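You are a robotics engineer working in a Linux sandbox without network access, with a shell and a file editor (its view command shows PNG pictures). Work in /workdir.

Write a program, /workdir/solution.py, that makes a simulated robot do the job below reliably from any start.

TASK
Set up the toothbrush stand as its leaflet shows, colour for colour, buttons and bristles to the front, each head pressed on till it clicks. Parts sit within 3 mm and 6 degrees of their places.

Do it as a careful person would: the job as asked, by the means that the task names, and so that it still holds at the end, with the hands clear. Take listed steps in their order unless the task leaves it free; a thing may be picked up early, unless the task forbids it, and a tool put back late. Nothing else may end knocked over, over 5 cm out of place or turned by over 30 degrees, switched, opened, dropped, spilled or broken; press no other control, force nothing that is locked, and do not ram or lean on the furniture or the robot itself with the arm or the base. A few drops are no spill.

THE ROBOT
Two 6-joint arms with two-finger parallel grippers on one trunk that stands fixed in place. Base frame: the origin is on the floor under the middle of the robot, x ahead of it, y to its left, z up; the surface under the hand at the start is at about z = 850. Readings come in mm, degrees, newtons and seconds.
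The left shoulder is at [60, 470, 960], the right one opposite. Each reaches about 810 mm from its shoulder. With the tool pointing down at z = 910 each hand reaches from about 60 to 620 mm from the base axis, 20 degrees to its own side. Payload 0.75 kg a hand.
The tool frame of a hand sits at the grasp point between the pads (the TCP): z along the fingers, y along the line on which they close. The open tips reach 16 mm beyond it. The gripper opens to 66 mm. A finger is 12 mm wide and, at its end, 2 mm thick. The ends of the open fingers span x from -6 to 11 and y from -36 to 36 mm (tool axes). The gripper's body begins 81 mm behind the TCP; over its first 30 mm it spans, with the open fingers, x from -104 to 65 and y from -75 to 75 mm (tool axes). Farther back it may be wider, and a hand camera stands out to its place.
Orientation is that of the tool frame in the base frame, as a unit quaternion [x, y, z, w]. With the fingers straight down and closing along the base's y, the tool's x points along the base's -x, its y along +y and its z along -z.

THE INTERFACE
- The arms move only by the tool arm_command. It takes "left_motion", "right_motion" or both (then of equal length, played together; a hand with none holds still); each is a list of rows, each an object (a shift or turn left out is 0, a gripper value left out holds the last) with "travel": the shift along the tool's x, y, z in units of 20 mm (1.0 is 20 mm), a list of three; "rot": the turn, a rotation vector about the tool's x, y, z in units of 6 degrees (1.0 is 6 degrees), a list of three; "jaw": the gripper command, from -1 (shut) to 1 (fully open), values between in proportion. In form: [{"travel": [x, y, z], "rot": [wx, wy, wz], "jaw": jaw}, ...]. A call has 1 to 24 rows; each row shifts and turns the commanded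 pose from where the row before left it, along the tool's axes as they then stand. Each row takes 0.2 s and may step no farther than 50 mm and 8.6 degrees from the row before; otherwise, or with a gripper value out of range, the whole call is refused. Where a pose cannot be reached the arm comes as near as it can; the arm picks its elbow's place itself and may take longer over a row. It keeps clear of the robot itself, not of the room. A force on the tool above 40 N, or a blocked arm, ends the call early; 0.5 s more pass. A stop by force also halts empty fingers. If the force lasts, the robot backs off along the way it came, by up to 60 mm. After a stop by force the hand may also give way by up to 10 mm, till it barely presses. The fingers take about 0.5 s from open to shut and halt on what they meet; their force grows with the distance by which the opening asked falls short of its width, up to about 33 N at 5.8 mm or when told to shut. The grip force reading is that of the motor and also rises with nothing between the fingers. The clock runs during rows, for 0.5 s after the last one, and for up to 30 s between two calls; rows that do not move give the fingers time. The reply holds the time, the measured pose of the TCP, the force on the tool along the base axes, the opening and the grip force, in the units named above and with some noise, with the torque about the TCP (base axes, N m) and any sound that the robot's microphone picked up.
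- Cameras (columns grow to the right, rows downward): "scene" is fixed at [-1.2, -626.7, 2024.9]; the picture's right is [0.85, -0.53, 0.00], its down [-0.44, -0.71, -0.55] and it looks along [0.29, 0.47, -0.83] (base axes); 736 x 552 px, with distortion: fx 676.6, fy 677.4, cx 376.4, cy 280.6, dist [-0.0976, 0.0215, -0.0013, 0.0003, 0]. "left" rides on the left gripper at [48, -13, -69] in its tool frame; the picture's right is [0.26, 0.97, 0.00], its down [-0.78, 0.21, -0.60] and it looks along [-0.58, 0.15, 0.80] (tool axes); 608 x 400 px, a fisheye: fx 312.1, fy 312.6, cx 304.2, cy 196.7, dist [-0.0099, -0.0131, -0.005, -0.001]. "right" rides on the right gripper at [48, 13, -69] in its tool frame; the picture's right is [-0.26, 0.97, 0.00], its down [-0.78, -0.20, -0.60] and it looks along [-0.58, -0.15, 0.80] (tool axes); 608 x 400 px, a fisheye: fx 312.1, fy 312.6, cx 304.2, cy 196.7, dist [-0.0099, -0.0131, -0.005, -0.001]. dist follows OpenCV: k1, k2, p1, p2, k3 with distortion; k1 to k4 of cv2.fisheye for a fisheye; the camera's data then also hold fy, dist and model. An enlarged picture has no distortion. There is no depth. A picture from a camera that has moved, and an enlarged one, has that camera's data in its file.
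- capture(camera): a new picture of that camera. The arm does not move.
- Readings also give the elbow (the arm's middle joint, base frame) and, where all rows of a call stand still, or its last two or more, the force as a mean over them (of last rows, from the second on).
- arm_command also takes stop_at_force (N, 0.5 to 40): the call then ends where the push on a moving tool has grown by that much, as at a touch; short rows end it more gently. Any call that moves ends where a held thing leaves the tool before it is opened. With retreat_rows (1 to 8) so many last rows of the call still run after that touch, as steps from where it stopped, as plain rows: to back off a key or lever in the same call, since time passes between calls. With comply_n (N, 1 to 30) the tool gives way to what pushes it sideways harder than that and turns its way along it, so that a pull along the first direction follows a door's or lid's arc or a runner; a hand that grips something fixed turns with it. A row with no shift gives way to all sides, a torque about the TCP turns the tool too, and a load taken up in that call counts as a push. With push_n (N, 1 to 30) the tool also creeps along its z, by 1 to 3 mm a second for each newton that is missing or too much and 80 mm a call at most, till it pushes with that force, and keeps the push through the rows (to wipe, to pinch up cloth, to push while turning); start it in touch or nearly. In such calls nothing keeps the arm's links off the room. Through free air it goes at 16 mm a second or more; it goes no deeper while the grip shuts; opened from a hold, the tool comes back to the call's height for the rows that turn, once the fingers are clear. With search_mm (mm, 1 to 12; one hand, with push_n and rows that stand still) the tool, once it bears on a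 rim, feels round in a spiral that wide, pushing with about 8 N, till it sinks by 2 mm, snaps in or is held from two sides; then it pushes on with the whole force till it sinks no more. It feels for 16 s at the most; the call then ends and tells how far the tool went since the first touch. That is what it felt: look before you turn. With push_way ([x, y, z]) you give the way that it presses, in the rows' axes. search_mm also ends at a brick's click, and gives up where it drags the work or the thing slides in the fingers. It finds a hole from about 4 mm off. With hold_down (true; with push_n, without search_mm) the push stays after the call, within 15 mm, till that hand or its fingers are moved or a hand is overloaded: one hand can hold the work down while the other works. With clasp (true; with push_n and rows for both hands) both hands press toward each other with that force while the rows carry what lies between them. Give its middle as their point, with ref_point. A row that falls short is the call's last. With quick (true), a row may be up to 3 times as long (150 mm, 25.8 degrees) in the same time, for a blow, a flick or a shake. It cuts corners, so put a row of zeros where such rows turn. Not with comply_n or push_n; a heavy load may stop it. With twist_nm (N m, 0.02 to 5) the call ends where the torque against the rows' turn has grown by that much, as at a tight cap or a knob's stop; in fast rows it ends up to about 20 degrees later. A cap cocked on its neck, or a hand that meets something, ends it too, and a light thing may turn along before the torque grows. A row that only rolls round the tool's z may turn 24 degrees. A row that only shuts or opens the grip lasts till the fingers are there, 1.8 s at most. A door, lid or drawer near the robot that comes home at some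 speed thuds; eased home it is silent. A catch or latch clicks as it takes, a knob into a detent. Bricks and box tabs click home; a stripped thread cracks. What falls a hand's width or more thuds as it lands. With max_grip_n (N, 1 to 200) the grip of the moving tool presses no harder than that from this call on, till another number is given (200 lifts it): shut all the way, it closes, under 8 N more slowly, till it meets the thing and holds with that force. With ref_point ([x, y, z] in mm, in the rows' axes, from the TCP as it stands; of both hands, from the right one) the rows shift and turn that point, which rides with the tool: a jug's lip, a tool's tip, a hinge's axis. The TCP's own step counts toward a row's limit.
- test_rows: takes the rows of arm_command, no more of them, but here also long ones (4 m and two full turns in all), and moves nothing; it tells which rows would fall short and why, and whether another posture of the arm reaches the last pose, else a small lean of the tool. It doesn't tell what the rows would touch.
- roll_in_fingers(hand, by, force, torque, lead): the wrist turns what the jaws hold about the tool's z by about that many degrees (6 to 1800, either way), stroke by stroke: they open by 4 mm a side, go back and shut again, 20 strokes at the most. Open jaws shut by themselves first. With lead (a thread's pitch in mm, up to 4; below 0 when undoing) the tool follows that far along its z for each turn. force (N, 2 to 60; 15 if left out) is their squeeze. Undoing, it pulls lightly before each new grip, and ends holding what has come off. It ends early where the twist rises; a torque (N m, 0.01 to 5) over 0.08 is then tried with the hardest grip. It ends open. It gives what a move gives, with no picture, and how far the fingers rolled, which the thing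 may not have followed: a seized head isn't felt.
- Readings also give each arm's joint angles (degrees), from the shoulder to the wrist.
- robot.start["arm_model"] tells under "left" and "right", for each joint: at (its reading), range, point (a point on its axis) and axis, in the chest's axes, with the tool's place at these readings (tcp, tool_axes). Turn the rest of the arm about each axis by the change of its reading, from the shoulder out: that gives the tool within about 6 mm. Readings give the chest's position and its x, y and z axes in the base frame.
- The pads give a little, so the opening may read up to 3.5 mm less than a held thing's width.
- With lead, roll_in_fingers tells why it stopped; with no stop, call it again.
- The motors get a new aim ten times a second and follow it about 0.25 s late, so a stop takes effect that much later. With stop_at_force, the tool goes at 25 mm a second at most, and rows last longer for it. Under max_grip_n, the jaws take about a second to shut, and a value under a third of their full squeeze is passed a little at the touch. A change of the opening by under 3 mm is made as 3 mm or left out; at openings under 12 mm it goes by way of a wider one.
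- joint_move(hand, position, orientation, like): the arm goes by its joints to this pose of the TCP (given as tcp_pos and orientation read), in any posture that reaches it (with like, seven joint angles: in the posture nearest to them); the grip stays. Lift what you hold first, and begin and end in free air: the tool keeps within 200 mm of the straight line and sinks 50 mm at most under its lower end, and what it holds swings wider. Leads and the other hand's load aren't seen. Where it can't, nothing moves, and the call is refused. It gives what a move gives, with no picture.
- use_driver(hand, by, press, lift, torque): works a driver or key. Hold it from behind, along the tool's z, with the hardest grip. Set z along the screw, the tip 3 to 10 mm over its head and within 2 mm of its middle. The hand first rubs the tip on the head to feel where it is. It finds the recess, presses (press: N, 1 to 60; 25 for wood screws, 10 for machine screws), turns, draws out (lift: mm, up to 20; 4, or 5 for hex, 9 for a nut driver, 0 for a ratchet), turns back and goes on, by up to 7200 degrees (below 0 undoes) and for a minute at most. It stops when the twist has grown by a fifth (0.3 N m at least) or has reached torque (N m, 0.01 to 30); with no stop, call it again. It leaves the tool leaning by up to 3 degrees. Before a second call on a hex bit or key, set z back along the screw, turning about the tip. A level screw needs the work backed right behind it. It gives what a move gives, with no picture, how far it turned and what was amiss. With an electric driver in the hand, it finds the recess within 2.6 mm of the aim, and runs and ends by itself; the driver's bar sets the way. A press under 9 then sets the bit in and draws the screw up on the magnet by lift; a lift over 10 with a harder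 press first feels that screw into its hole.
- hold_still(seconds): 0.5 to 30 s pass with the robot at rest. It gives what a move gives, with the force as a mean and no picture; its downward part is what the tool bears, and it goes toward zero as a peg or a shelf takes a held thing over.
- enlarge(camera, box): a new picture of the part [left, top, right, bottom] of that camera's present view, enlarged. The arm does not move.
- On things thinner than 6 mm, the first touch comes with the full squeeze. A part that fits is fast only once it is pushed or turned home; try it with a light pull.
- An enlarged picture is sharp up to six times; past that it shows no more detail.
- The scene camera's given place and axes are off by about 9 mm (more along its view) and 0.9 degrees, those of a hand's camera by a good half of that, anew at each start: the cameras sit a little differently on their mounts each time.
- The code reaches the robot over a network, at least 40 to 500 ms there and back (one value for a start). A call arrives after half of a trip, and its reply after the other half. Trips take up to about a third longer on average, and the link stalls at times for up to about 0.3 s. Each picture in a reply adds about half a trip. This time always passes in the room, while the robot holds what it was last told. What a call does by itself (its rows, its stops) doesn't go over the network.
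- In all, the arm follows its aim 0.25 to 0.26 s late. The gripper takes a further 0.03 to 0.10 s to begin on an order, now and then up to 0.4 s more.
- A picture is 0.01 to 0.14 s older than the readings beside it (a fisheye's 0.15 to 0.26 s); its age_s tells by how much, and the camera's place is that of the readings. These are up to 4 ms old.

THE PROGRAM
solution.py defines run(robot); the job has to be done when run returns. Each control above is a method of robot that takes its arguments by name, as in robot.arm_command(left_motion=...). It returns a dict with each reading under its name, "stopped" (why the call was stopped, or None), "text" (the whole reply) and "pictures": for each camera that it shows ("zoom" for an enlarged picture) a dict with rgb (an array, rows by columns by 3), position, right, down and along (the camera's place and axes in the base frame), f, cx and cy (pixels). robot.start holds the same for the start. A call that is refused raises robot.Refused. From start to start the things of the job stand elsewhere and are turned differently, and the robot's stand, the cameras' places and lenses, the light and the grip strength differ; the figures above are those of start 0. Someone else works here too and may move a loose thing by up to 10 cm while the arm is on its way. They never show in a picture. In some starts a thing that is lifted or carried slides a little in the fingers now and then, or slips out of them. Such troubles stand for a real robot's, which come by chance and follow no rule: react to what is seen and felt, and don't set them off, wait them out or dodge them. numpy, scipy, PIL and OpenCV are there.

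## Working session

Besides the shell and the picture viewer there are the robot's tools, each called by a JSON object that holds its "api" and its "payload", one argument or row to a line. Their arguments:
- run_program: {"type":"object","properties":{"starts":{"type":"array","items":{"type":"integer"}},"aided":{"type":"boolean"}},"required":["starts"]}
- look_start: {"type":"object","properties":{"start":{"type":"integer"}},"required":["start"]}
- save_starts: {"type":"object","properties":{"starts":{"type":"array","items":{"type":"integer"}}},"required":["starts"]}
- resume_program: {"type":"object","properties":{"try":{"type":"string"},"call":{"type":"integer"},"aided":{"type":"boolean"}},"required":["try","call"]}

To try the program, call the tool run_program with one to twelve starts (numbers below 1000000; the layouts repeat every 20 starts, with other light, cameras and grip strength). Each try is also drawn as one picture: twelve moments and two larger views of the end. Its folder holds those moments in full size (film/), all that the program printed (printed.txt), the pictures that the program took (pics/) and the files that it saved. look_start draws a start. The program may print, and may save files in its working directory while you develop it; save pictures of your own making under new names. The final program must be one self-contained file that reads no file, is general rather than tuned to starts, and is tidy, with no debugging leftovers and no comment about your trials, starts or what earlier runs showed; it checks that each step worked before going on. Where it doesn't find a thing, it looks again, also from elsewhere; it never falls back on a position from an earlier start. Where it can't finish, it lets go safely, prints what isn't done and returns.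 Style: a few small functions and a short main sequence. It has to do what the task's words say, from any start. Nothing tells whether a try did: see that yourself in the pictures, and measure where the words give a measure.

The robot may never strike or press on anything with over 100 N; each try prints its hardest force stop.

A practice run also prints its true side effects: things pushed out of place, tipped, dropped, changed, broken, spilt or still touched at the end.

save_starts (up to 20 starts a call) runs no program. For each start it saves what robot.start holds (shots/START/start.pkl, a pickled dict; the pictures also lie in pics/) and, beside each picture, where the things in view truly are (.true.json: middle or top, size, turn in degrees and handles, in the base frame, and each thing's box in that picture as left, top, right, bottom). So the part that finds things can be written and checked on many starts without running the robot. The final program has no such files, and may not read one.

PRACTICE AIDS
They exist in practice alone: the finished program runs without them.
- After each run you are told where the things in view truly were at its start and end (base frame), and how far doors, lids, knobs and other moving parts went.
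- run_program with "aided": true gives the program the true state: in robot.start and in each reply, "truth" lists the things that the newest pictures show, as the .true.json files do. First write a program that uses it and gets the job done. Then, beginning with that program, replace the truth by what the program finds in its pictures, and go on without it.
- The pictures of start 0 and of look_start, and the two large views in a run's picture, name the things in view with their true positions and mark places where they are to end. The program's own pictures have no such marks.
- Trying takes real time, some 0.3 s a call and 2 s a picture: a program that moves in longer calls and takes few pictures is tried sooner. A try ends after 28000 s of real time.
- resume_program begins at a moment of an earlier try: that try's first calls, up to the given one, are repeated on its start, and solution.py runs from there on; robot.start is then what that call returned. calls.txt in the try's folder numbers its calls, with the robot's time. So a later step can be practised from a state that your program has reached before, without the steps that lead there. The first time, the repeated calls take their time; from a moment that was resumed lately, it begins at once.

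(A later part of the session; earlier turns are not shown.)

View /workdir/tmp/m1.png

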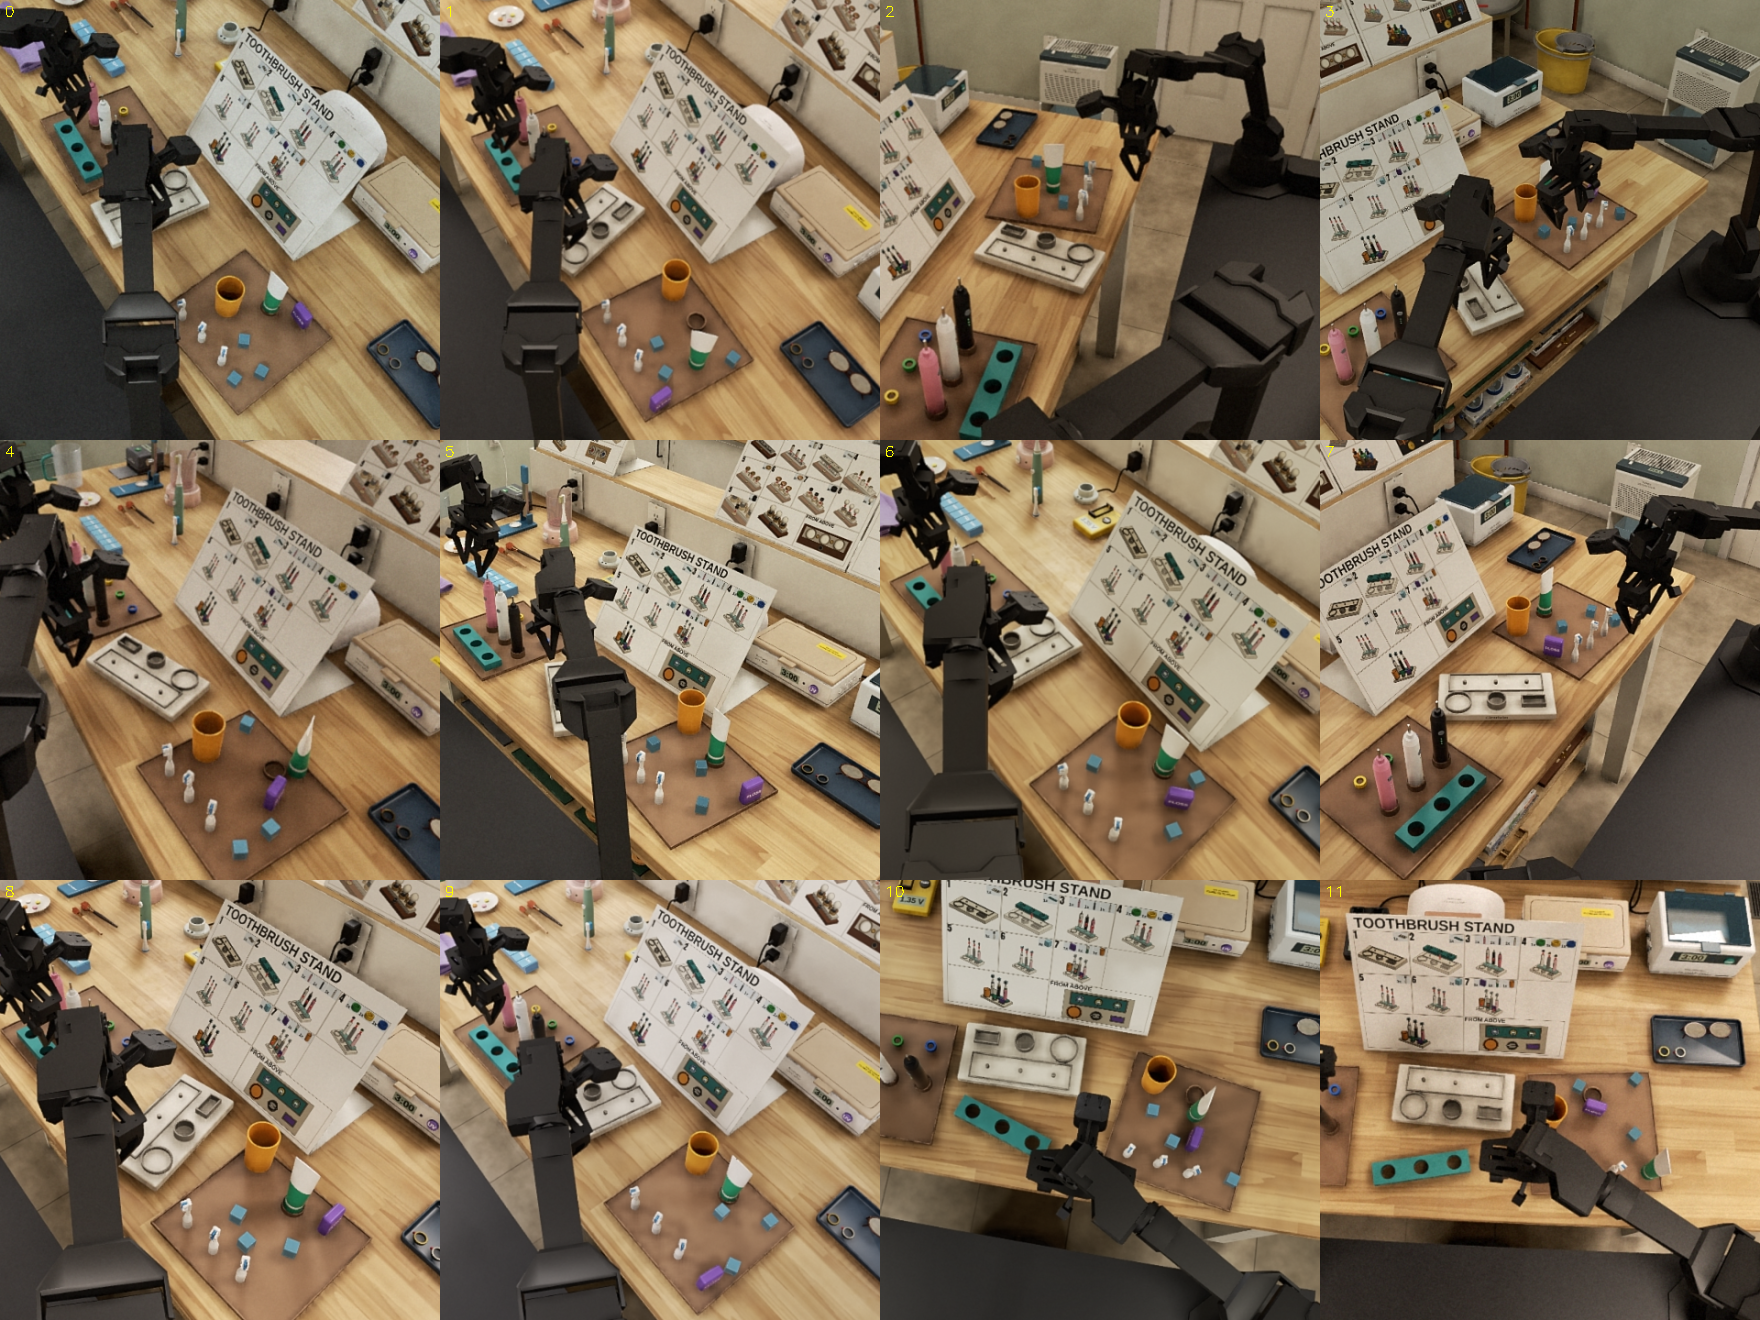

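View /workdir/tmp/m2.png

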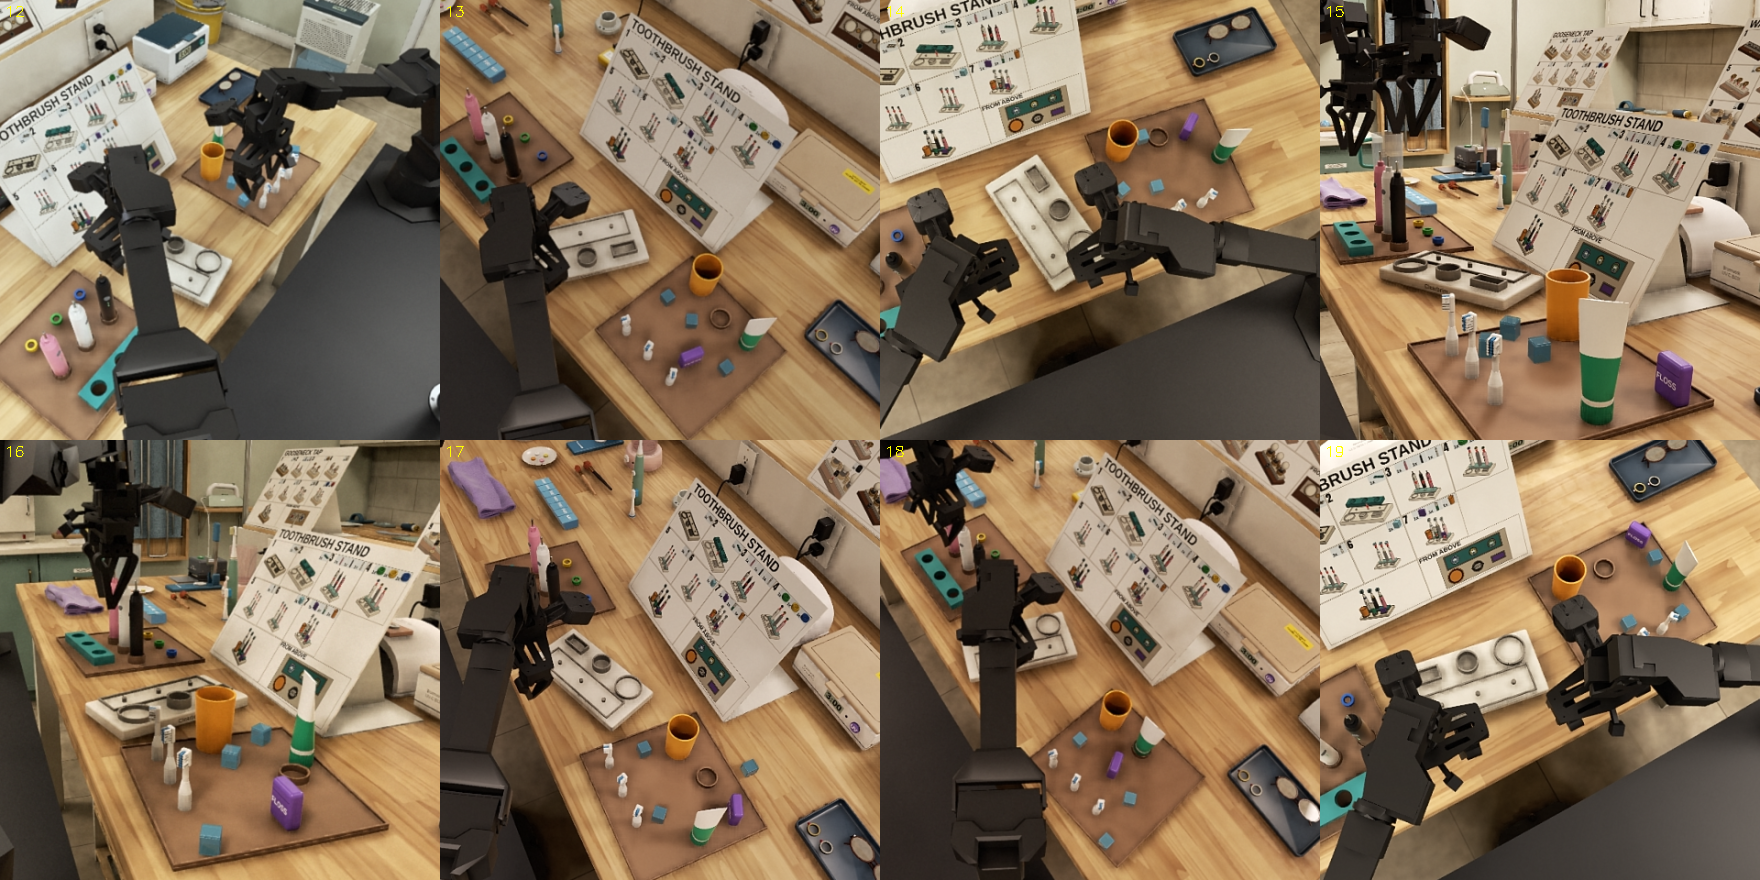

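```bash
cd /workdir; cat > solution.py <<'EOF'
import numpy as np, time
def run(robot):
    s=robot.start
    c=s['pictures']['scene']
    T={t['name']:t for t in s['truth']}
    ref=np.array(T['white toothbrush handle']['centre']) if 'white toothbrush handle' in T else np.array([430,280,900.])
    p=np.array([ref[0]+200,ref[1]-310,960.])-c['position']
    z=p@c['along']; u=c['cx']+c['f']*(p@c['right'])/z; v=c['cy']+c['f']*(p@c['down'])/z
    h=c['f']*230/z
    H,W=c['rgb'].shape[:2]
    t=time.time()
    r=robot.enlarge(camera="scene", box=[int(max(0,u-h)),int(max(0,v-h*.75)),int(min(W,u+h)),int(min(H,v+h*.75))])
    print(time.time()-t)
    print(r['text'])
    t=time.time()
    r=robot.arm_command(left_motion=[{"travel":[0,0,-1]}]*2)
    print(time.time()-t, r['pictures'].keys())
    print(r['text'])
    t=time.time()
    r=robot.arm_command(left_motion=[{"travel":[0,0,-1]}]*2,right_motion=[{"travel":[0,0,-1]}]*2)
    print(time.time()-t, r['pictures'].keys())
    t=time.time()
    r=robot.hold_still(seconds=0.5)
    print(time.time()-t, r['pictures'].keys())
    print(r['text'])
EOF
```

```text
(no output)
```

{"api": "run_program", "payload": {
  "starts": [1,2,3,5,7,10,11,14,15,20,41,1234],
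  "aided": true
}}

```text
start 1: the program ran to its end; ended at 4 s after 4 calls; force stops 0; side effects: none; picture: runs/004_start1/film.png
truly, at the start (base frame, mm): toothbrush stand base middle [393.0, -8.0, 869.0], turned 17.0 degrees; brush holder bar middle [316.0, 264.0, 864.0], turned -92.0 degrees; white toothbrush handle middle [389.0, 252.0, 937.0], turned -67.0 degrees; blue ring middle [463.0, 181.0, 865.0], turned -92.0 degrees; bristle cover middle [359.0, -325.0, 867.0], turned -98.0 degrees; black toothbrush handle middle [387.0, 184.0, 937.0], turned -122.0 degrees; yellow ring middle [468.0, 317.0, 865.0], turned -92.0 degrees; bristle cover middle [338.0, -386.0, 867.0], turned 114.0 degrees; pink toothbrush handle middle [392.0, 320.0, 937.0], turned -82.0 degrees; green ring middle [465.0, 249.0, 865.0], turned -92.0 degrees; bristle cover middle [467.0, -428.0, 867.0], turned 16.0 degrees; rinse cup middle [460.0, -237.0, 895.0], turned -92.0 degrees; mint toothpaste tube middle [407.0, -395.0, 917.0], turned 133.0 degrees; purple floss box middle [299.0, -427.0, 879.0], turned -175.0 degrees; sonic brush head middle [305.0, -224.0, 893.0], turned -112.0 degrees; sonic brush head middle [303.0, -285.0, 893.0], turned -77.0 degrees
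truly, at the end (base frame, mm): toothbrush stand base middle [393.0, -8.0, 869.0], turned 17.0 degrees; brush holder bar middle [316.0, 264.0, 864.0], turned -92.0 degrees; white toothbrush handle middle [389.0, 252.0, 937.0], turned -67.0 degrees; blue ring middle [463.0, 181.0, 865.0], turned -92.0 degrees; bristle cover middle [359.0, -325.0, 867.0], turned -98.0 degrees; black toothbrush handle middle [387.0, 184.0, 937.0], turned -122.0 degrees; bristle cover middle [338.0, -386.0, 867.0], turned 114.0 degrees; pink toothbrush handle middle [392.0, 320.0, 937.0], turned -82.0 degrees; green ring middle [465.0, 249.0, 865.0], turned -92.0 degrees; bristle cover middle [467.0, -428.0, 867.0], turned 16.0 degrees; rinse cup middle [460.0, -237.0, 895.0], turned -92.0 degrees; mint toothpaste tube middle [407.0, -395.0, 917.0], turned 133.0 degrees; purple floss box middle [299.0, -427.0, 879.0], turned -175.0 degrees; sonic brush head middle [305.0, -224.0, 893.0], turned -112.0 degrees; sonic brush head middle [303.0, -285.0, 893.0], turned -77.0 degrees; sonic brush head middle [302.0, -346.0, 893.0], turned -52.0 degrees
0.8324620723724365
3.17 times; it has an f, cx and cy of its own
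0.9143004417419434 dict_keys([])
clock: 1.4
left_tcp_pos: [260.7, 127.0, 1137.3]
left_orientation: [0.001, 1.0, 0.011, -0.007]
left_force: [-1.3, 5.5, -4.2]
left_wrist_torque: [-0.07, -0.01, -0.02]
left_gripper_width: 65.9
left_gripper_force: 0.1
left_joint angles: [59.6, 11.4, 0.0, 60.2, 0.1, 109.8, 59.5]
left_elbow: [119.0, 369.0, 1241.8]
right_tcp_pos: [264.1, -118.0, 1067.2]
right_orientation: [-0.002, 1.0, -0.008, -0.005]
right_force: [-0.4, 0.5, -0.5]
right_wrist_torque: [0.02, -0.03, -0.02]
right_gripper_width: 65.9
right_gripper_force: 0.1
right_joint angles: [59.9, 10.2, 0.0, 75.6, 0.1, 95.4, 59.6]
right_elbow: [116.0, -373.0, 1244.9]
left joints allow a turn about the tool's z of: [230.0, -110.0]
chest position: [-0.2, -0.1, 960.2]
chest axes: [[1.0, 0.0, 0.0], [0.0, 1.0, 0.0], [0.0, 0.0, 1.0]]
0.794367790222168 dict_keys([])
0.7668957710266113 dict_keys([])
clock: 3.8
left_tcp_pos: [261.4, 126.0, 1178.3]
left_orientation: [0.0, 1.0, 0.01, -0.006]
left_force: [-3.3, 6.5, -5.9]
left_mean force: [-3.26, 6.11, -5.93]
left_wrist_torque: [-0.09, -0.01, -0.06]
left_gripper_width: 65.9
left_gripper_force: 0.1
left_joint angles: [59.6, 16.4, 0.0, 44.3, 0.1, 120.7, 59.6]
left_elbow: [132.1, 347.9, 1230.9]
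right_tcp_pos: [262.5, -119.8, 1107.6]
right_orientation: [-0.003, 1.0, -0.009, -0.006]
right_force: [-2.7, -4.1, -3.0]
right_mean force: [-2.65, -4.55, -3.53]
right_wrist_torque: [0.01, -0.04, -0.05]
right_gripper_width: 65.9
right_gripper_force: 0.0
right_joint angles: [59.9, 11.0, 0.0, 66.7, 0.1, 103.5, 59.6]
right_elbow: [117.9, -370.0, 1243.1]
chest position: [-0.2, -0.1, 960.2]
chest axes: [[1.0, 0.0, 0.0], [0.0, 1.0, 0.0], [0.0, 0.0, 1.0]]

start 2: the program ran to its end; ended at 4 s after 4 calls; force stops 0; side effects: none; picture: runs/004_start2/film.png
truly, at the start (base frame, mm): toothbrush stand base middle [453.0, 38.0, 869.0], turned -6.0 degrees; brush holder bar middle [411.0, 382.0, 864.0], turned -85.0 degrees; white toothbrush handle middle [485.0, 378.0, 937.0], turned -60.0 degrees; blue ring middle [566.0, 316.0, 865.0], turned -85.0 degrees; bristle cover middle [580.0, -297.0, 867.0], turned 93.0 degrees; black toothbrush handle middle [491.0, 310.0, 937.0], turned -115.0 degrees; yellow ring middle [555.0, 452.0, 865.0], turned -85.0 degrees; bristle cover middle [464.0, -152.0, 867.0], turned 105.0 degrees; pink toothbrush handle middle [480.0, 446.0, 937.0], turned -75.0 degrees; green ring middle [561.0, 384.0, 865.0], turned -85.0 degrees; bristle cover middle [451.0, -313.0, 867.0], turned -64.0 degrees; rinse cup middle [532.0, -104.0, 895.0], turned -30.0 degrees; mint toothpaste tube middle [506.0, -205.0, 917.0], turned -158.0 degrees; purple floss box middle [520.0, -263.0, 879.0], turned -102.0 degrees; sonic brush head middle [414.0, -118.0, 893.0], turned -104.0 degrees; sonic brush head middle [420.0, -179.0, 893.0], turned -69.0 degrees
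truly, at the end (base frame, mm): toothbrush stand base middle [453.0, 38.0, 869.0], turned -6.0 degrees; brush holder bar middle [411.0, 382.0, 864.0], turned -85.0 degrees; white toothbrush handle middle [485.0, 378.0, 937.0], turned -60.0 degrees; blue ring middle [566.0, 316.0, 865.0], turned -85.0 degrees; bristle cover middle [580.0, -297.0, 867.0], turned 93.0 degrees; black toothbrush handle middle [491.0, 310.0, 937.0], turned -115.0 degrees; yellow ring middle [555.0, 452.0, 865.0], turned -85.0 degrees; bristle cover middle [464.0, -152.0, 867.0], turned 105.0 degrees; pink toothbrush handle middle [480.0, 446.0, 937.0], turned -75.0 degrees; green ring middle [561.0, 384.0, 865.0], turned -85.0 degrees; bristle cover middle [451.0, -313.0, 867.0], turned -64.0 degrees; rinse cup middle [532.0, -104.0, 895.0], turned -30.0 degrees; mint toothpaste tube middle [506.0, -205.0, 917.0], turned -158.0 degrees; purple floss box middle [520.0, -263.0, 879.0], turned -102.0 degrees; sonic brush head middle [414.0, -118.0, 893.0], turned -104.0 degrees; sonic brush head middle [420.0, -179.0, 893.0], turned -69.0 degrees
0.8479814529418945
2.90 times; it has an f, cx and cy of its own
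0.8676395416259766 dict_keys([])
clock: 1.5
left_tcp_pos: [258.2, 767.8, 1101.0]
left_orientation: [-0.002, 1.0, -0.009, -0.007]
left_force: [-2.3, -3.8, -3.0]
left_wrist_torque: [0.02, 0.01, 0.04]
left_gripper_width: 66.0
left_gripper_force: 0.1
left_joint angles: [-56.3, 1.1, 0.0, 80.8, -0.1, 99.4, -56.2]
left_elbow: [96.0, 524.0, 1259.0]
right_tcp_pos: [285.6, -36.1, 1066.0]
right_orientation: [-0.004, 1.0, -0.011, -0.006]
right_force: [-1.2, -1.3, -0.7]
right_wrist_torque: [-0.03, 0.01, 0.0]
right_gripper_width: 66.0
right_gripper_force: 0.2
right_joint angles: [62.5, 30.8, 0.0, 44.0, 0.1, 106.6, 62.1]
right_elbow: [155.0, -288.0, 1187.0]
left joints allow a turn about the tool's z of: [110.0, -230.0]
chest position: [-0.0, 0.1, 960.3]
chest axes: [[1.0, 0.0, 0.0], [0.0, 1.0, 0.0], [0.0, 0.0, 1.0]]
0.9168086051940918 dict_keys([])
0.7638628482818604 dict_keys([])
clock: 4.0
left_tcp_pos: [258.8, 768.9, 1142.1]
left_orientation: [-0.002, 1.0, -0.009, -0.007]
left_force: [-2.3, -2.8, -3.2]
left_mean force: [-2.48, -3.92, -3.17]
left_wrist_torque: [0.04, 0.0, 0.02]
left_gripper_width: 66.0
left_gripper_force: 0.1
left_joint angles: [-56.4, 3.2, 0.0, 70.2, -0.1, 107.9, -56.2]
left_elbow: [102.1, 532.9, 1256.2]
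right_tcp_pos: [286.3, -35.1, 1108.2]
right_orientation: [-0.004, 1.0, -0.009, -0.005]
right_force: [-2.1, -4.8, -2.4]
right_mean force: [-2.83, -5.18, -2.92]
right_wrist_torque: [0.01, -0.07, -0.04]
right_gripper_width: 66.0
right_gripper_force: 0.1
right_joint angles: [62.5, 39.6, 0.0, 19.4, 0.1, 122.2, 62.1]
right_elbow: [169.0, -260.1, 1152.9]
chest position: [-0.0, 0.1, 960.3]
chest axes: [[1.0, 0.0, 0.0], [0.0, 1.0, 0.0], [0.0, 0.0, 1.0]]

start 3: the program ran to its end; ended at 4 s after 4 calls; force stops 0; side effects: none; picture: runs/004_start3/film.png
truly, at the start (base frame, mm): toothbrush stand base middle [438.0, -42.0, 869.0], turned 163.0 degrees; brush holder bar middle [360.0, 235.0, 864.0], turned -92.0 degrees; white toothbrush handle middle [434.0, 223.0, 937.0], turned -67.0 degrees; blue ring middle [508.0, 153.0, 865.0], turned -92.0 degrees; bristle cover middle [438.0, -272.0, 867.0], turned -90.0 degrees; black toothbrush handle middle [432.0, 155.0, 937.0], turned -122.0 degrees; yellow ring middle [512.0, 289.0, 865.0], turned -92.0 degrees; bristle cover middle [411.0, -341.0, 867.0], turned 35.0 degrees; pink toothbrush handle middle [436.0, 291.0, 937.0], turned -82.0 degrees; green ring middle [510.0, 221.0, 865.0], turned -92.0 degrees; bristle cover middle [353.0, -452.0, 867.0], turned 140.0 degrees; rinse cup middle [515.0, -288.0, 895.0], turned -49.0 degrees; mint toothpaste tube middle [522.0, -365.0, 917.0], turned -90.0 degrees; purple floss box middle [446.0, -461.0, 879.0], turned -76.0 degrees; sonic brush head middle [366.0, -271.0, 893.0], turned -110.0 degrees; sonic brush head middle [366.0, -332.0, 893.0], turned -75.0 degrees
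truly, at the end (base frame, mm): toothbrush stand base middle [438.0, -42.0, 869.0], turned 163.0 degrees; brush holder bar middle [360.0, 235.0, 864.0], turned -92.0 degrees; white toothbrush handle middle [434.0, 223.0, 937.0], turned -67.0 degrees; blue ring middle [508.0, 153.0, 865.0], turned -92.0 degrees; bristle cover middle [438.0, -272.0, 867.0], turned -90.0 degrees; black toothbrush handle middle [432.0, 155.0, 937.0], turned -122.0 degrees; yellow ring middle [512.0, 289.0, 865.0], turned -92.0 degrees; bristle cover middle [411.0, -341.0, 867.0], turned 35.0 degrees; pink toothbrush handle middle [436.0, 291.0, 937.0], turned -82.0 degrees; green ring middle [510.0, 221.0, 865.0], turned -92.0 degrees; bristle cover middle [353.0, -452.0, 867.0], turned 140.0 degrees; rinse cup middle [515.0, -288.0, 895.0], turned -49.0 degrees; mint toothpaste tube middle [522.0, -365.0, 917.0], turned -90.0 degrees; purple floss box middle [446.0, -461.0, 879.0], turned -76.0 degrees; sonic brush head middle [366.0, -271.0, 893.0], turned -110.0 degrees; sonic brush head middle [366.0, -332.0, 893.0], turned -75.0 degrees
0.8704731464385986
3.31 times; it has an f, cx and cy of its own
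0.952242374420166 dict_keys([])
clock: 1.4
left_tcp_pos: [262.4, 121.6, 1156.6]
left_orientation: [0.003, 1.0, 0.01, -0.007]
left_force: [-2.9, 5.3, -4.0]
left_wrist_torque: [-0.03, -0.01, 0.01]
left_gripper_width: 66.1
left_gripper_force: 0.0
left_joint angles: [59.8, 14.5, 0.0, 51.7, 0.2, 115.1, 59.5]
left_elbow: [126.9, 355.1, 1235.1]
right_tcp_pos: [308.0, -174.0, 1067.3]
right_orientation: [-0.003, 1.0, -0.009, -0.008]
right_force: [-1.3, -0.3, -0.5]
right_wrist_torque: [0.04, -0.01, 0.0]
right_gripper_width: 66.1
right_gripper_force: 0.0
right_joint angles: [50.0, 6.1, 0.0, 81.0, 0.0, 94.2, 49.7]
right_elbow: [119.1, -399.9, 1251.9]
left joints allow a turn about the tool's z of: [230.0, -110.0]
chest position: [0.3, 0.0, 960.2]
chest axes: [[1.0, 0.0, 0.0], [0.0, 1.0, 0.0], [0.0, 0.0, 1.0]]
0.6916646957397461 dict_keys([])
0.7999556064605713 dict_keys([])
clock: 3.7
left_tcp_pos: [262.7, 121.2, 1191.7]
left_orientation: [0.003, 1.0, 0.006, -0.004]
left_force: [-3.9, 5.9, -5.0]
left_mean force: [-3.67, 5.55, -5.51]
left_wrist_torque: [-0.02, -0.04, 0.02]
left_gripper_width: 66.1
left_gripper_force: 0.1
left_joint angles: [59.8, 20.2, 0.0, 35.2, 0.2, 125.5, 59.5]
left_elbow: [139.9, 332.0, 1221.0]
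right_tcp_pos: [307.7, -174.6, 1107.3]
right_orientation: [-0.002, 1.0, -0.01, -0.009]
right_force: [-2.6, -4.3, -3.9]
right_mean force: [-3.45, -4.08, -3.49]
right_wrist_torque: [0.02, -0.02, -0.03]
right_gripper_width: 66.1
right_gripper_force: 0.0
right_joint angles: [50.0, 7.1, 0.0, 72.0, 0.0, 102.4, 49.7]
right_elbow: [122.0, -395.9, 1249.9]
chest position: [0.3, 0.0, 960.2]
chest axes: [[1.0, 0.0, 0.0], [0.0, 1.0, 0.0], [0.0, 0.0, 1.0]]

start 5: the program ran to its end; ended at 4 s after 4 calls; force stops 0; side effects: none; picture: runs/004_start5/film.png
truly, at the start (base frame, mm): toothbrush stand base middle [387.0, 44.0, 869.0], turned 59.0 degrees; brush holder bar middle [317.0, 349.0, 864.0], turned -96.0 degrees; white toothbrush handle middle [389.0, 331.0, 937.0], turned -71.0 degrees; blue ring middle [457.0, 255.0, 865.0], turned -96.0 degrees; bristle cover middle [406.0, -183.0, 867.0], turned -99.0 degrees; black toothbrush handle middle [382.0, 263.0, 937.0], turned -126.0 degrees; yellow ring middle [472.0, 390.0, 865.0], turned -96.0 degrees; bristle cover middle [429.0, -290.0, 867.0], turned -40.0 degrees; pink toothbrush handle middle [396.0, 399.0, 937.0], turned -86.0 degrees; green ring middle [465.0, 323.0, 865.0], turned -96.0 degrees; bristle cover middle [362.0, -355.0, 867.0], turned -59.0 degrees; rinse cup middle [507.0, -186.0, 895.0], turned 79.0 degrees; mint toothpaste tube middle [473.0, -289.0, 917.0], turned -99.0 degrees; purple floss box middle [448.0, -397.0, 879.0], turned -13.0 degrees; sonic brush head middle [335.0, -171.0, 893.0], turned -119.0 degrees; sonic brush head middle [325.0, -231.0, 893.0], turned -84.0 degrees
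truly, at the end (base frame, mm): toothbrush stand base middle [387.0, 44.0, 869.0], turned 59.0 degrees; brush holder bar middle [317.0, 349.0, 864.0], turned -96.0 degrees; white toothbrush handle middle [389.0, 331.0, 937.0], turned -71.0 degrees; blue ring middle [457.0, 255.0, 865.0], turned -96.0 degrees; bristle cover middle [406.0, -183.0, 867.0], turned -99.0 degrees; black toothbrush handle middle [382.0, 263.0, 937.0], turned -126.0 degrees; yellow ring middle [472.0, 390.0, 865.0], turned -96.0 degrees; bristle cover middle [429.0, -290.0, 867.0], turned -40.0 degrees; pink toothbrush handle middle [396.0, 399.0, 937.0], turned -86.0 degrees; green ring middle [465.0, 323.0, 865.0], turned -96.0 degrees; bristle cover middle [362.0, -355.0, 867.0], turned -59.0 degrees; rinse cup middle [507.0, -186.0, 895.0], turned 79.0 degrees; mint toothpaste tube middle [473.0, -289.0, 917.0], turned -99.0 degrees; purple floss box middle [448.0, -397.0, 879.0], turned -13.0 degrees; sonic brush head middle [335.0, -171.0, 893.0], turned -119.0 degrees; sonic brush head middle [325.0, -231.0, 893.0], turned -84.0 degrees
0.7598316669464111
3.31 times; it has an f, cx and cy of its own
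0.6950116157531738 dict_keys([])
clock: 1.2
left_tcp_pos: [275.1, 223.9, 1189.5]
left_orientation: [0.0, 1.0, 0.008, -0.006]
left_force: [-1.7, 3.0, -3.9]
left_wrist_torque: [-0.03, -0.01, -0.02]
left_gripper_width: 66.0
left_gripper_force: 0.1
left_joint angles: [48.9, 0.1, 0.0, 64.3, 0.0, 116.7, 48.8]
left_elbow: [100.0, 424.9, 1259.9]
right_tcp_pos: [282.2, -57.0, 1065.4]
right_orientation: [-0.003, 1.0, -0.008, -0.005]
right_force: [1.0, 1.5, 1.9]
right_wrist_torque: [-0.03, 0.01, -0.03]
right_gripper_width: 66.0
right_gripper_force: 0.0
right_joint angles: [61.7, 24.5, 0.0, 54.6, 0.2, 102.1, 61.3]
right_elbow: [144.9, -313.0, 1208.0]
left joints allow a turn about the tool's z of: [220.0, -120.0]
chest position: [0.1, -0.0, 959.8]
chest axes: [[1.0, 0.0, 0.0], [0.0, 1.0, 0.0], [0.0, 0.0, 1.0]]
0.767653226852417 dict_keys([])
0.6690585613250732 dict_keys([])
clock: 3.6
left_tcp_pos: [279.1, 219.2, 1225.2]
left_orientation: [0.001, 1.0, -0.003, 0.005]
left_force: [0.6, -0.5, -0.6]
left_mean force: [1.1, -0.77, -1.0]
left_wrist_torque: [-0.51, -0.46, -0.04]
left_gripper_width: 66.0
left_gripper_force: 0.0
left_joint angles: [48.9, 4.8, 0.0, 50.4, -0.1, 124.2, 48.8]
left_elbow: [115.9, 406.0, 1253.9]
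right_tcp_pos: [280.9, -59.4, 1106.5]
right_orientation: [-0.003, 1.0, -0.008, -0.005]
right_force: [-4.1, -6.3, -4.3]
right_mean force: [-3.86, -6.68, -4.54]
right_wrist_torque: [0.02, -0.04, -0.02]
right_gripper_width: 66.0
right_gripper_force: 0.0
right_joint angles: [61.7, 27.1, 0.0, 42.2, 0.2, 111.8, 61.4]
right_elbow: [149.8, -303.0, 1200.1]
chest position: [0.1, -0.0, 959.8]
chest axes: [[1.0, 0.0, 0.0], [0.0, 1.0, 0.0], [0.0, 0.0, 1.0]]

start 7: the program ran to its end; ended at 3 s after 4 calls; force stops 0; side effects: none; picture: runs/004_start7/film.png
truly, at the start (base frame, mm): toothbrush stand base middle [496.0, -10.0, 869.0], turned -143.0 degrees; brush holder bar middle [416.0, 268.0, 864.0], turned -94.0 degrees; white toothbrush handle middle [489.0, 253.0, 937.0], turned -69.0 degrees; blue ring middle [560.0, 181.0, 865.0], turned -94.0 degrees; bristle cover middle [471.0, -374.0, 867.0], turned -75.0 degrees; black toothbrush handle middle [484.0, 185.0, 937.0], turned -124.0 degrees; yellow ring middle [569.0, 316.0, 865.0], turned -94.0 degrees; bristle cover middle [408.0, -376.0, 867.0], turned 51.0 degrees; pink toothbrush handle middle [493.0, 321.0, 937.0], turned -84.0 degrees; green ring middle [565.0, 248.0, 865.0], turned -94.0 degrees; bristle cover middle [498.0, -281.0, 867.0], turned -41.0 degrees; rinse cup middle [584.0, -221.0, 895.0], turned -137.0 degrees; mint toothpaste tube middle [566.0, -314.0, 917.0], turned -95.0 degrees; purple floss box middle [472.0, -197.0, 879.0], turned -164.0 degrees; sonic brush head middle [420.0, -207.0, 893.0], turned -115.0 degrees; sonic brush head middle [414.0, -268.0, 893.0], turned -80.0 degrees
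truly, at the end (base frame, mm): toothbrush stand base middle [496.0, -10.0, 869.0], turned -143.0 degrees; brush holder bar middle [416.0, 268.0, 864.0], turned -94.0 degrees; white toothbrush handle middle [489.0, 253.0, 937.0], turned -69.0 degrees; bristle cover middle [471.0, -374.0, 867.0], turned -75.0 degrees; black toothbrush handle middle [484.0, 185.0, 937.0], turned -124.0 degrees; yellow ring middle [569.0, 316.0, 865.0], turned -94.0 degrees; bristle cover middle [408.0, -376.0, 867.0], turned 51.0 degrees; pink toothbrush handle middle [493.0, 321.0, 937.0], turned -84.0 degrees; green ring middle [565.0, 248.0, 865.0], turned -94.0 degrees; bristle cover middle [498.0, -281.0, 867.0], turned -41.0 degrees; rinse cup middle [584.0, -221.0, 895.0], turned -137.0 degrees; mint toothpaste tube middle [566.0, -314.0, 917.0], turned -95.0 degrees; purple floss box middle [472.0, -197.0, 879.0], turned -164.0 degrees; sonic brush head middle [420.0, -207.0, 893.0], turned -115.0 degrees; sonic brush head middle [414.0, -268.0, 893.0], turned -80.0 degrees; sonic brush head middle [409.0, -328.0, 893.0], turned -55.0 degrees
0.7157502174377441
3.11 times; it has an f, cx and cy of its own
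0.6652669906616211 dict_keys([])
clock: 1.1
left_tcp_pos: [315.7, 725.6, 1098.1]
left_orientation: [-0.001, 1.0, -0.011, -0.01]
left_force: [-4.1, -2.6, -3.3]
left_wrist_torque: [0.06, -0.02, 0.03]
left_gripper_width: 65.9
left_gripper_force: 0.1
left_joint angles: [-45.0, 2.1, 0.0, 80.3, 0.0, 99.5, -45.0]
left_elbow: [109.8, 519.9, 1258.1]
right_tcp_pos: [266.0, -112.8, 1118.9]
right_orientation: [-0.004, 1.0, -0.009, -0.005]
right_force: [-1.6, -1.9, -1.3]
right_wrist_torque: [0.01, -0.05, -0.01]
right_gripper_width: 65.9
right_gripper_force: 0.1
right_joint angles: [60.0, 13.4, 0.0, 61.0, 0.1, 106.7, 59.6]
right_elbow: [123.9, -359.8, 1238.1]
left joints allow a turn about the tool's z of: [130.0, -220.0]
chest position: [0.0, -0.1, 960.0]
chest axes: [[1.0, 0.0, 0.0], [0.0, 1.0, 0.0], [0.0, 0.0, 1.0]]
0.6886312961578369 dict_keys([])
0.6986048221588135 dict_keys([])
clock: 3.1
left_tcp_pos: [316.5, 727.1, 1138.6]
left_orientation: [-0.002, 1.0, -0.011, -0.01]
left_force: [-3.4, -3.5, -3.4]
left_mean force: [-3.63, -3.62, -3.8]
left_wrist_torque: [0.02, 0.0, 0.02]
left_gripper_width: 65.9
left_gripper_force: 0.1
left_joint angles: [-45.1, 4.2, 0.0, 69.6, 0.0, 108.0, -44.9]
left_elbow: [118.0, 528.0, 1255.2]
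right_tcp_pos: [265.8, -112.9, 1160.1]
right_orientation: [-0.004, 1.0, -0.009, -0.005]
right_force: [-3.4, -5.9, -4.7]
right_mean force: [-3.11, -5.37, -4.55]
right_wrist_torque: [0.02, -0.05, -0.02]
right_gripper_width: 65.9
right_gripper_force: 0.0
right_joint angles: [60.0, 17.3, 0.0, 46.8, 0.1, 117.1, 59.6]
right_elbow: [133.0, -343.1, 1229.0]
chest position: [0.0, -0.1, 960.0]
chest axes: [[1.0, 0.0, 0.0], [0.0, 1.0, 0.0], [0.0, 0.0, 1.0]]

start 10: the program ran to its end; ended at 4 s after 4 calls; force stops 0; side effects: none; picture: runs/004_start10/film.png
truly, at the start (base frame, mm): toothbrush stand base middle [523.0, 18.0, 869.0], turned 92.0 degrees; brush holder bar middle [381.0, 32.0, 859.0], turned 72.0 degrees; white toothbrush handle middle [442.0, 270.0, 937.0], turned -65.0 degrees; blue ring middle [518.0, 202.0, 865.0], turned -90.0 degrees; bristle cover middle [462.0, -247.0, 867.0], turned 179.0 degrees; black toothbrush handle middle [442.0, 202.0, 937.0], turned -120.0 degrees; yellow ring middle [518.0, 338.0, 865.0], turned -90.0 degrees; bristle cover middle [408.0, -292.0, 867.0], turned 164.0 degrees; pink toothbrush handle middle [442.0, 338.0, 937.0], turned -80.0 degrees; green ring middle [518.0, 270.0, 865.0], turned -90.0 degrees; bristle cover middle [354.0, -413.0, 867.0], turned 71.0 degrees; rinse cup middle [523.0, -244.0, 895.0], turned -99.0 degrees; mint toothpaste tube middle [472.0, -332.0, 917.0], turned -14.0 degrees; purple floss box middle [417.0, -331.0, 879.0], turned 167.0 degrees; sonic brush head middle [371.0, -210.0, 893.0], turned -119.0 degrees; sonic brush head middle [361.0, -271.0, 893.0], turned -84.0 degrees
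truly, at the end (base frame, mm): toothbrush stand base middle [523.0, 18.0, 869.0], turned 92.0 degrees; brush holder bar middle [381.0, 32.0, 859.0], turned 72.0 degrees; white toothbrush handle middle [442.0, 270.0, 937.0], turned -65.0 degrees; blue ring middle [518.0, 202.0, 865.0], turned -90.0 degrees; bristle cover middle [462.0, -247.0, 867.0], turned 179.0 degrees; black toothbrush handle middle [442.0, 202.0, 937.0], turned -120.0 degrees; yellow ring middle [518.0, 338.0, 865.0], turned -90.0 degrees; bristle cover middle [408.0, -292.0, 867.0], turned 164.0 degrees; pink toothbrush handle middle [442.0, 338.0, 937.0], turned -80.0 degrees; green ring middle [518.0, 270.0, 865.0], turned -90.0 degrees; bristle cover middle [354.0, -413.0, 867.0], turned 71.0 degrees; rinse cup middle [523.0, -244.0, 895.0], turned -99.0 degrees; mint toothpaste tube middle [472.0, -332.0, 917.0], turned -14.0 degrees; purple floss box middle [417.0, -331.0, 879.0], turned 167.0 degrees; sonic brush head middle [371.0, -210.0, 893.0], turned -119.0 degrees; sonic brush head middle [361.0, -271.0, 893.0], turned -84.0 degrees
0.8686285018920898
2.67 times; it has an f, cx and cy of its own
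0.8800947666168213 dict_keys([])
clock: 1.4
left_tcp_pos: [307.6, 733.7, 1096.5]
left_orientation: [-0.002, 1.0, -0.012, -0.009]
left_force: [-3.8, -2.9, -3.5]
left_wrist_torque: [0.06, -0.03, 0.04]
left_gripper_width: 66.0
left_gripper_force: 0.1
left_joint angles: [-46.9, 2.0, 0.0, 80.7, 0.1, 99.0, -46.7]
left_elbow: [108.0, 521.1, 1258.1]
right_tcp_pos: [263.1, -120.3, 1067.1]
right_orientation: [-0.002, 1.0, -0.007, -0.005]
right_force: [1.0, 1.7, 1.3]
right_wrist_torque: [-0.03, 0.09, 0.01]
right_gripper_width: 66.0
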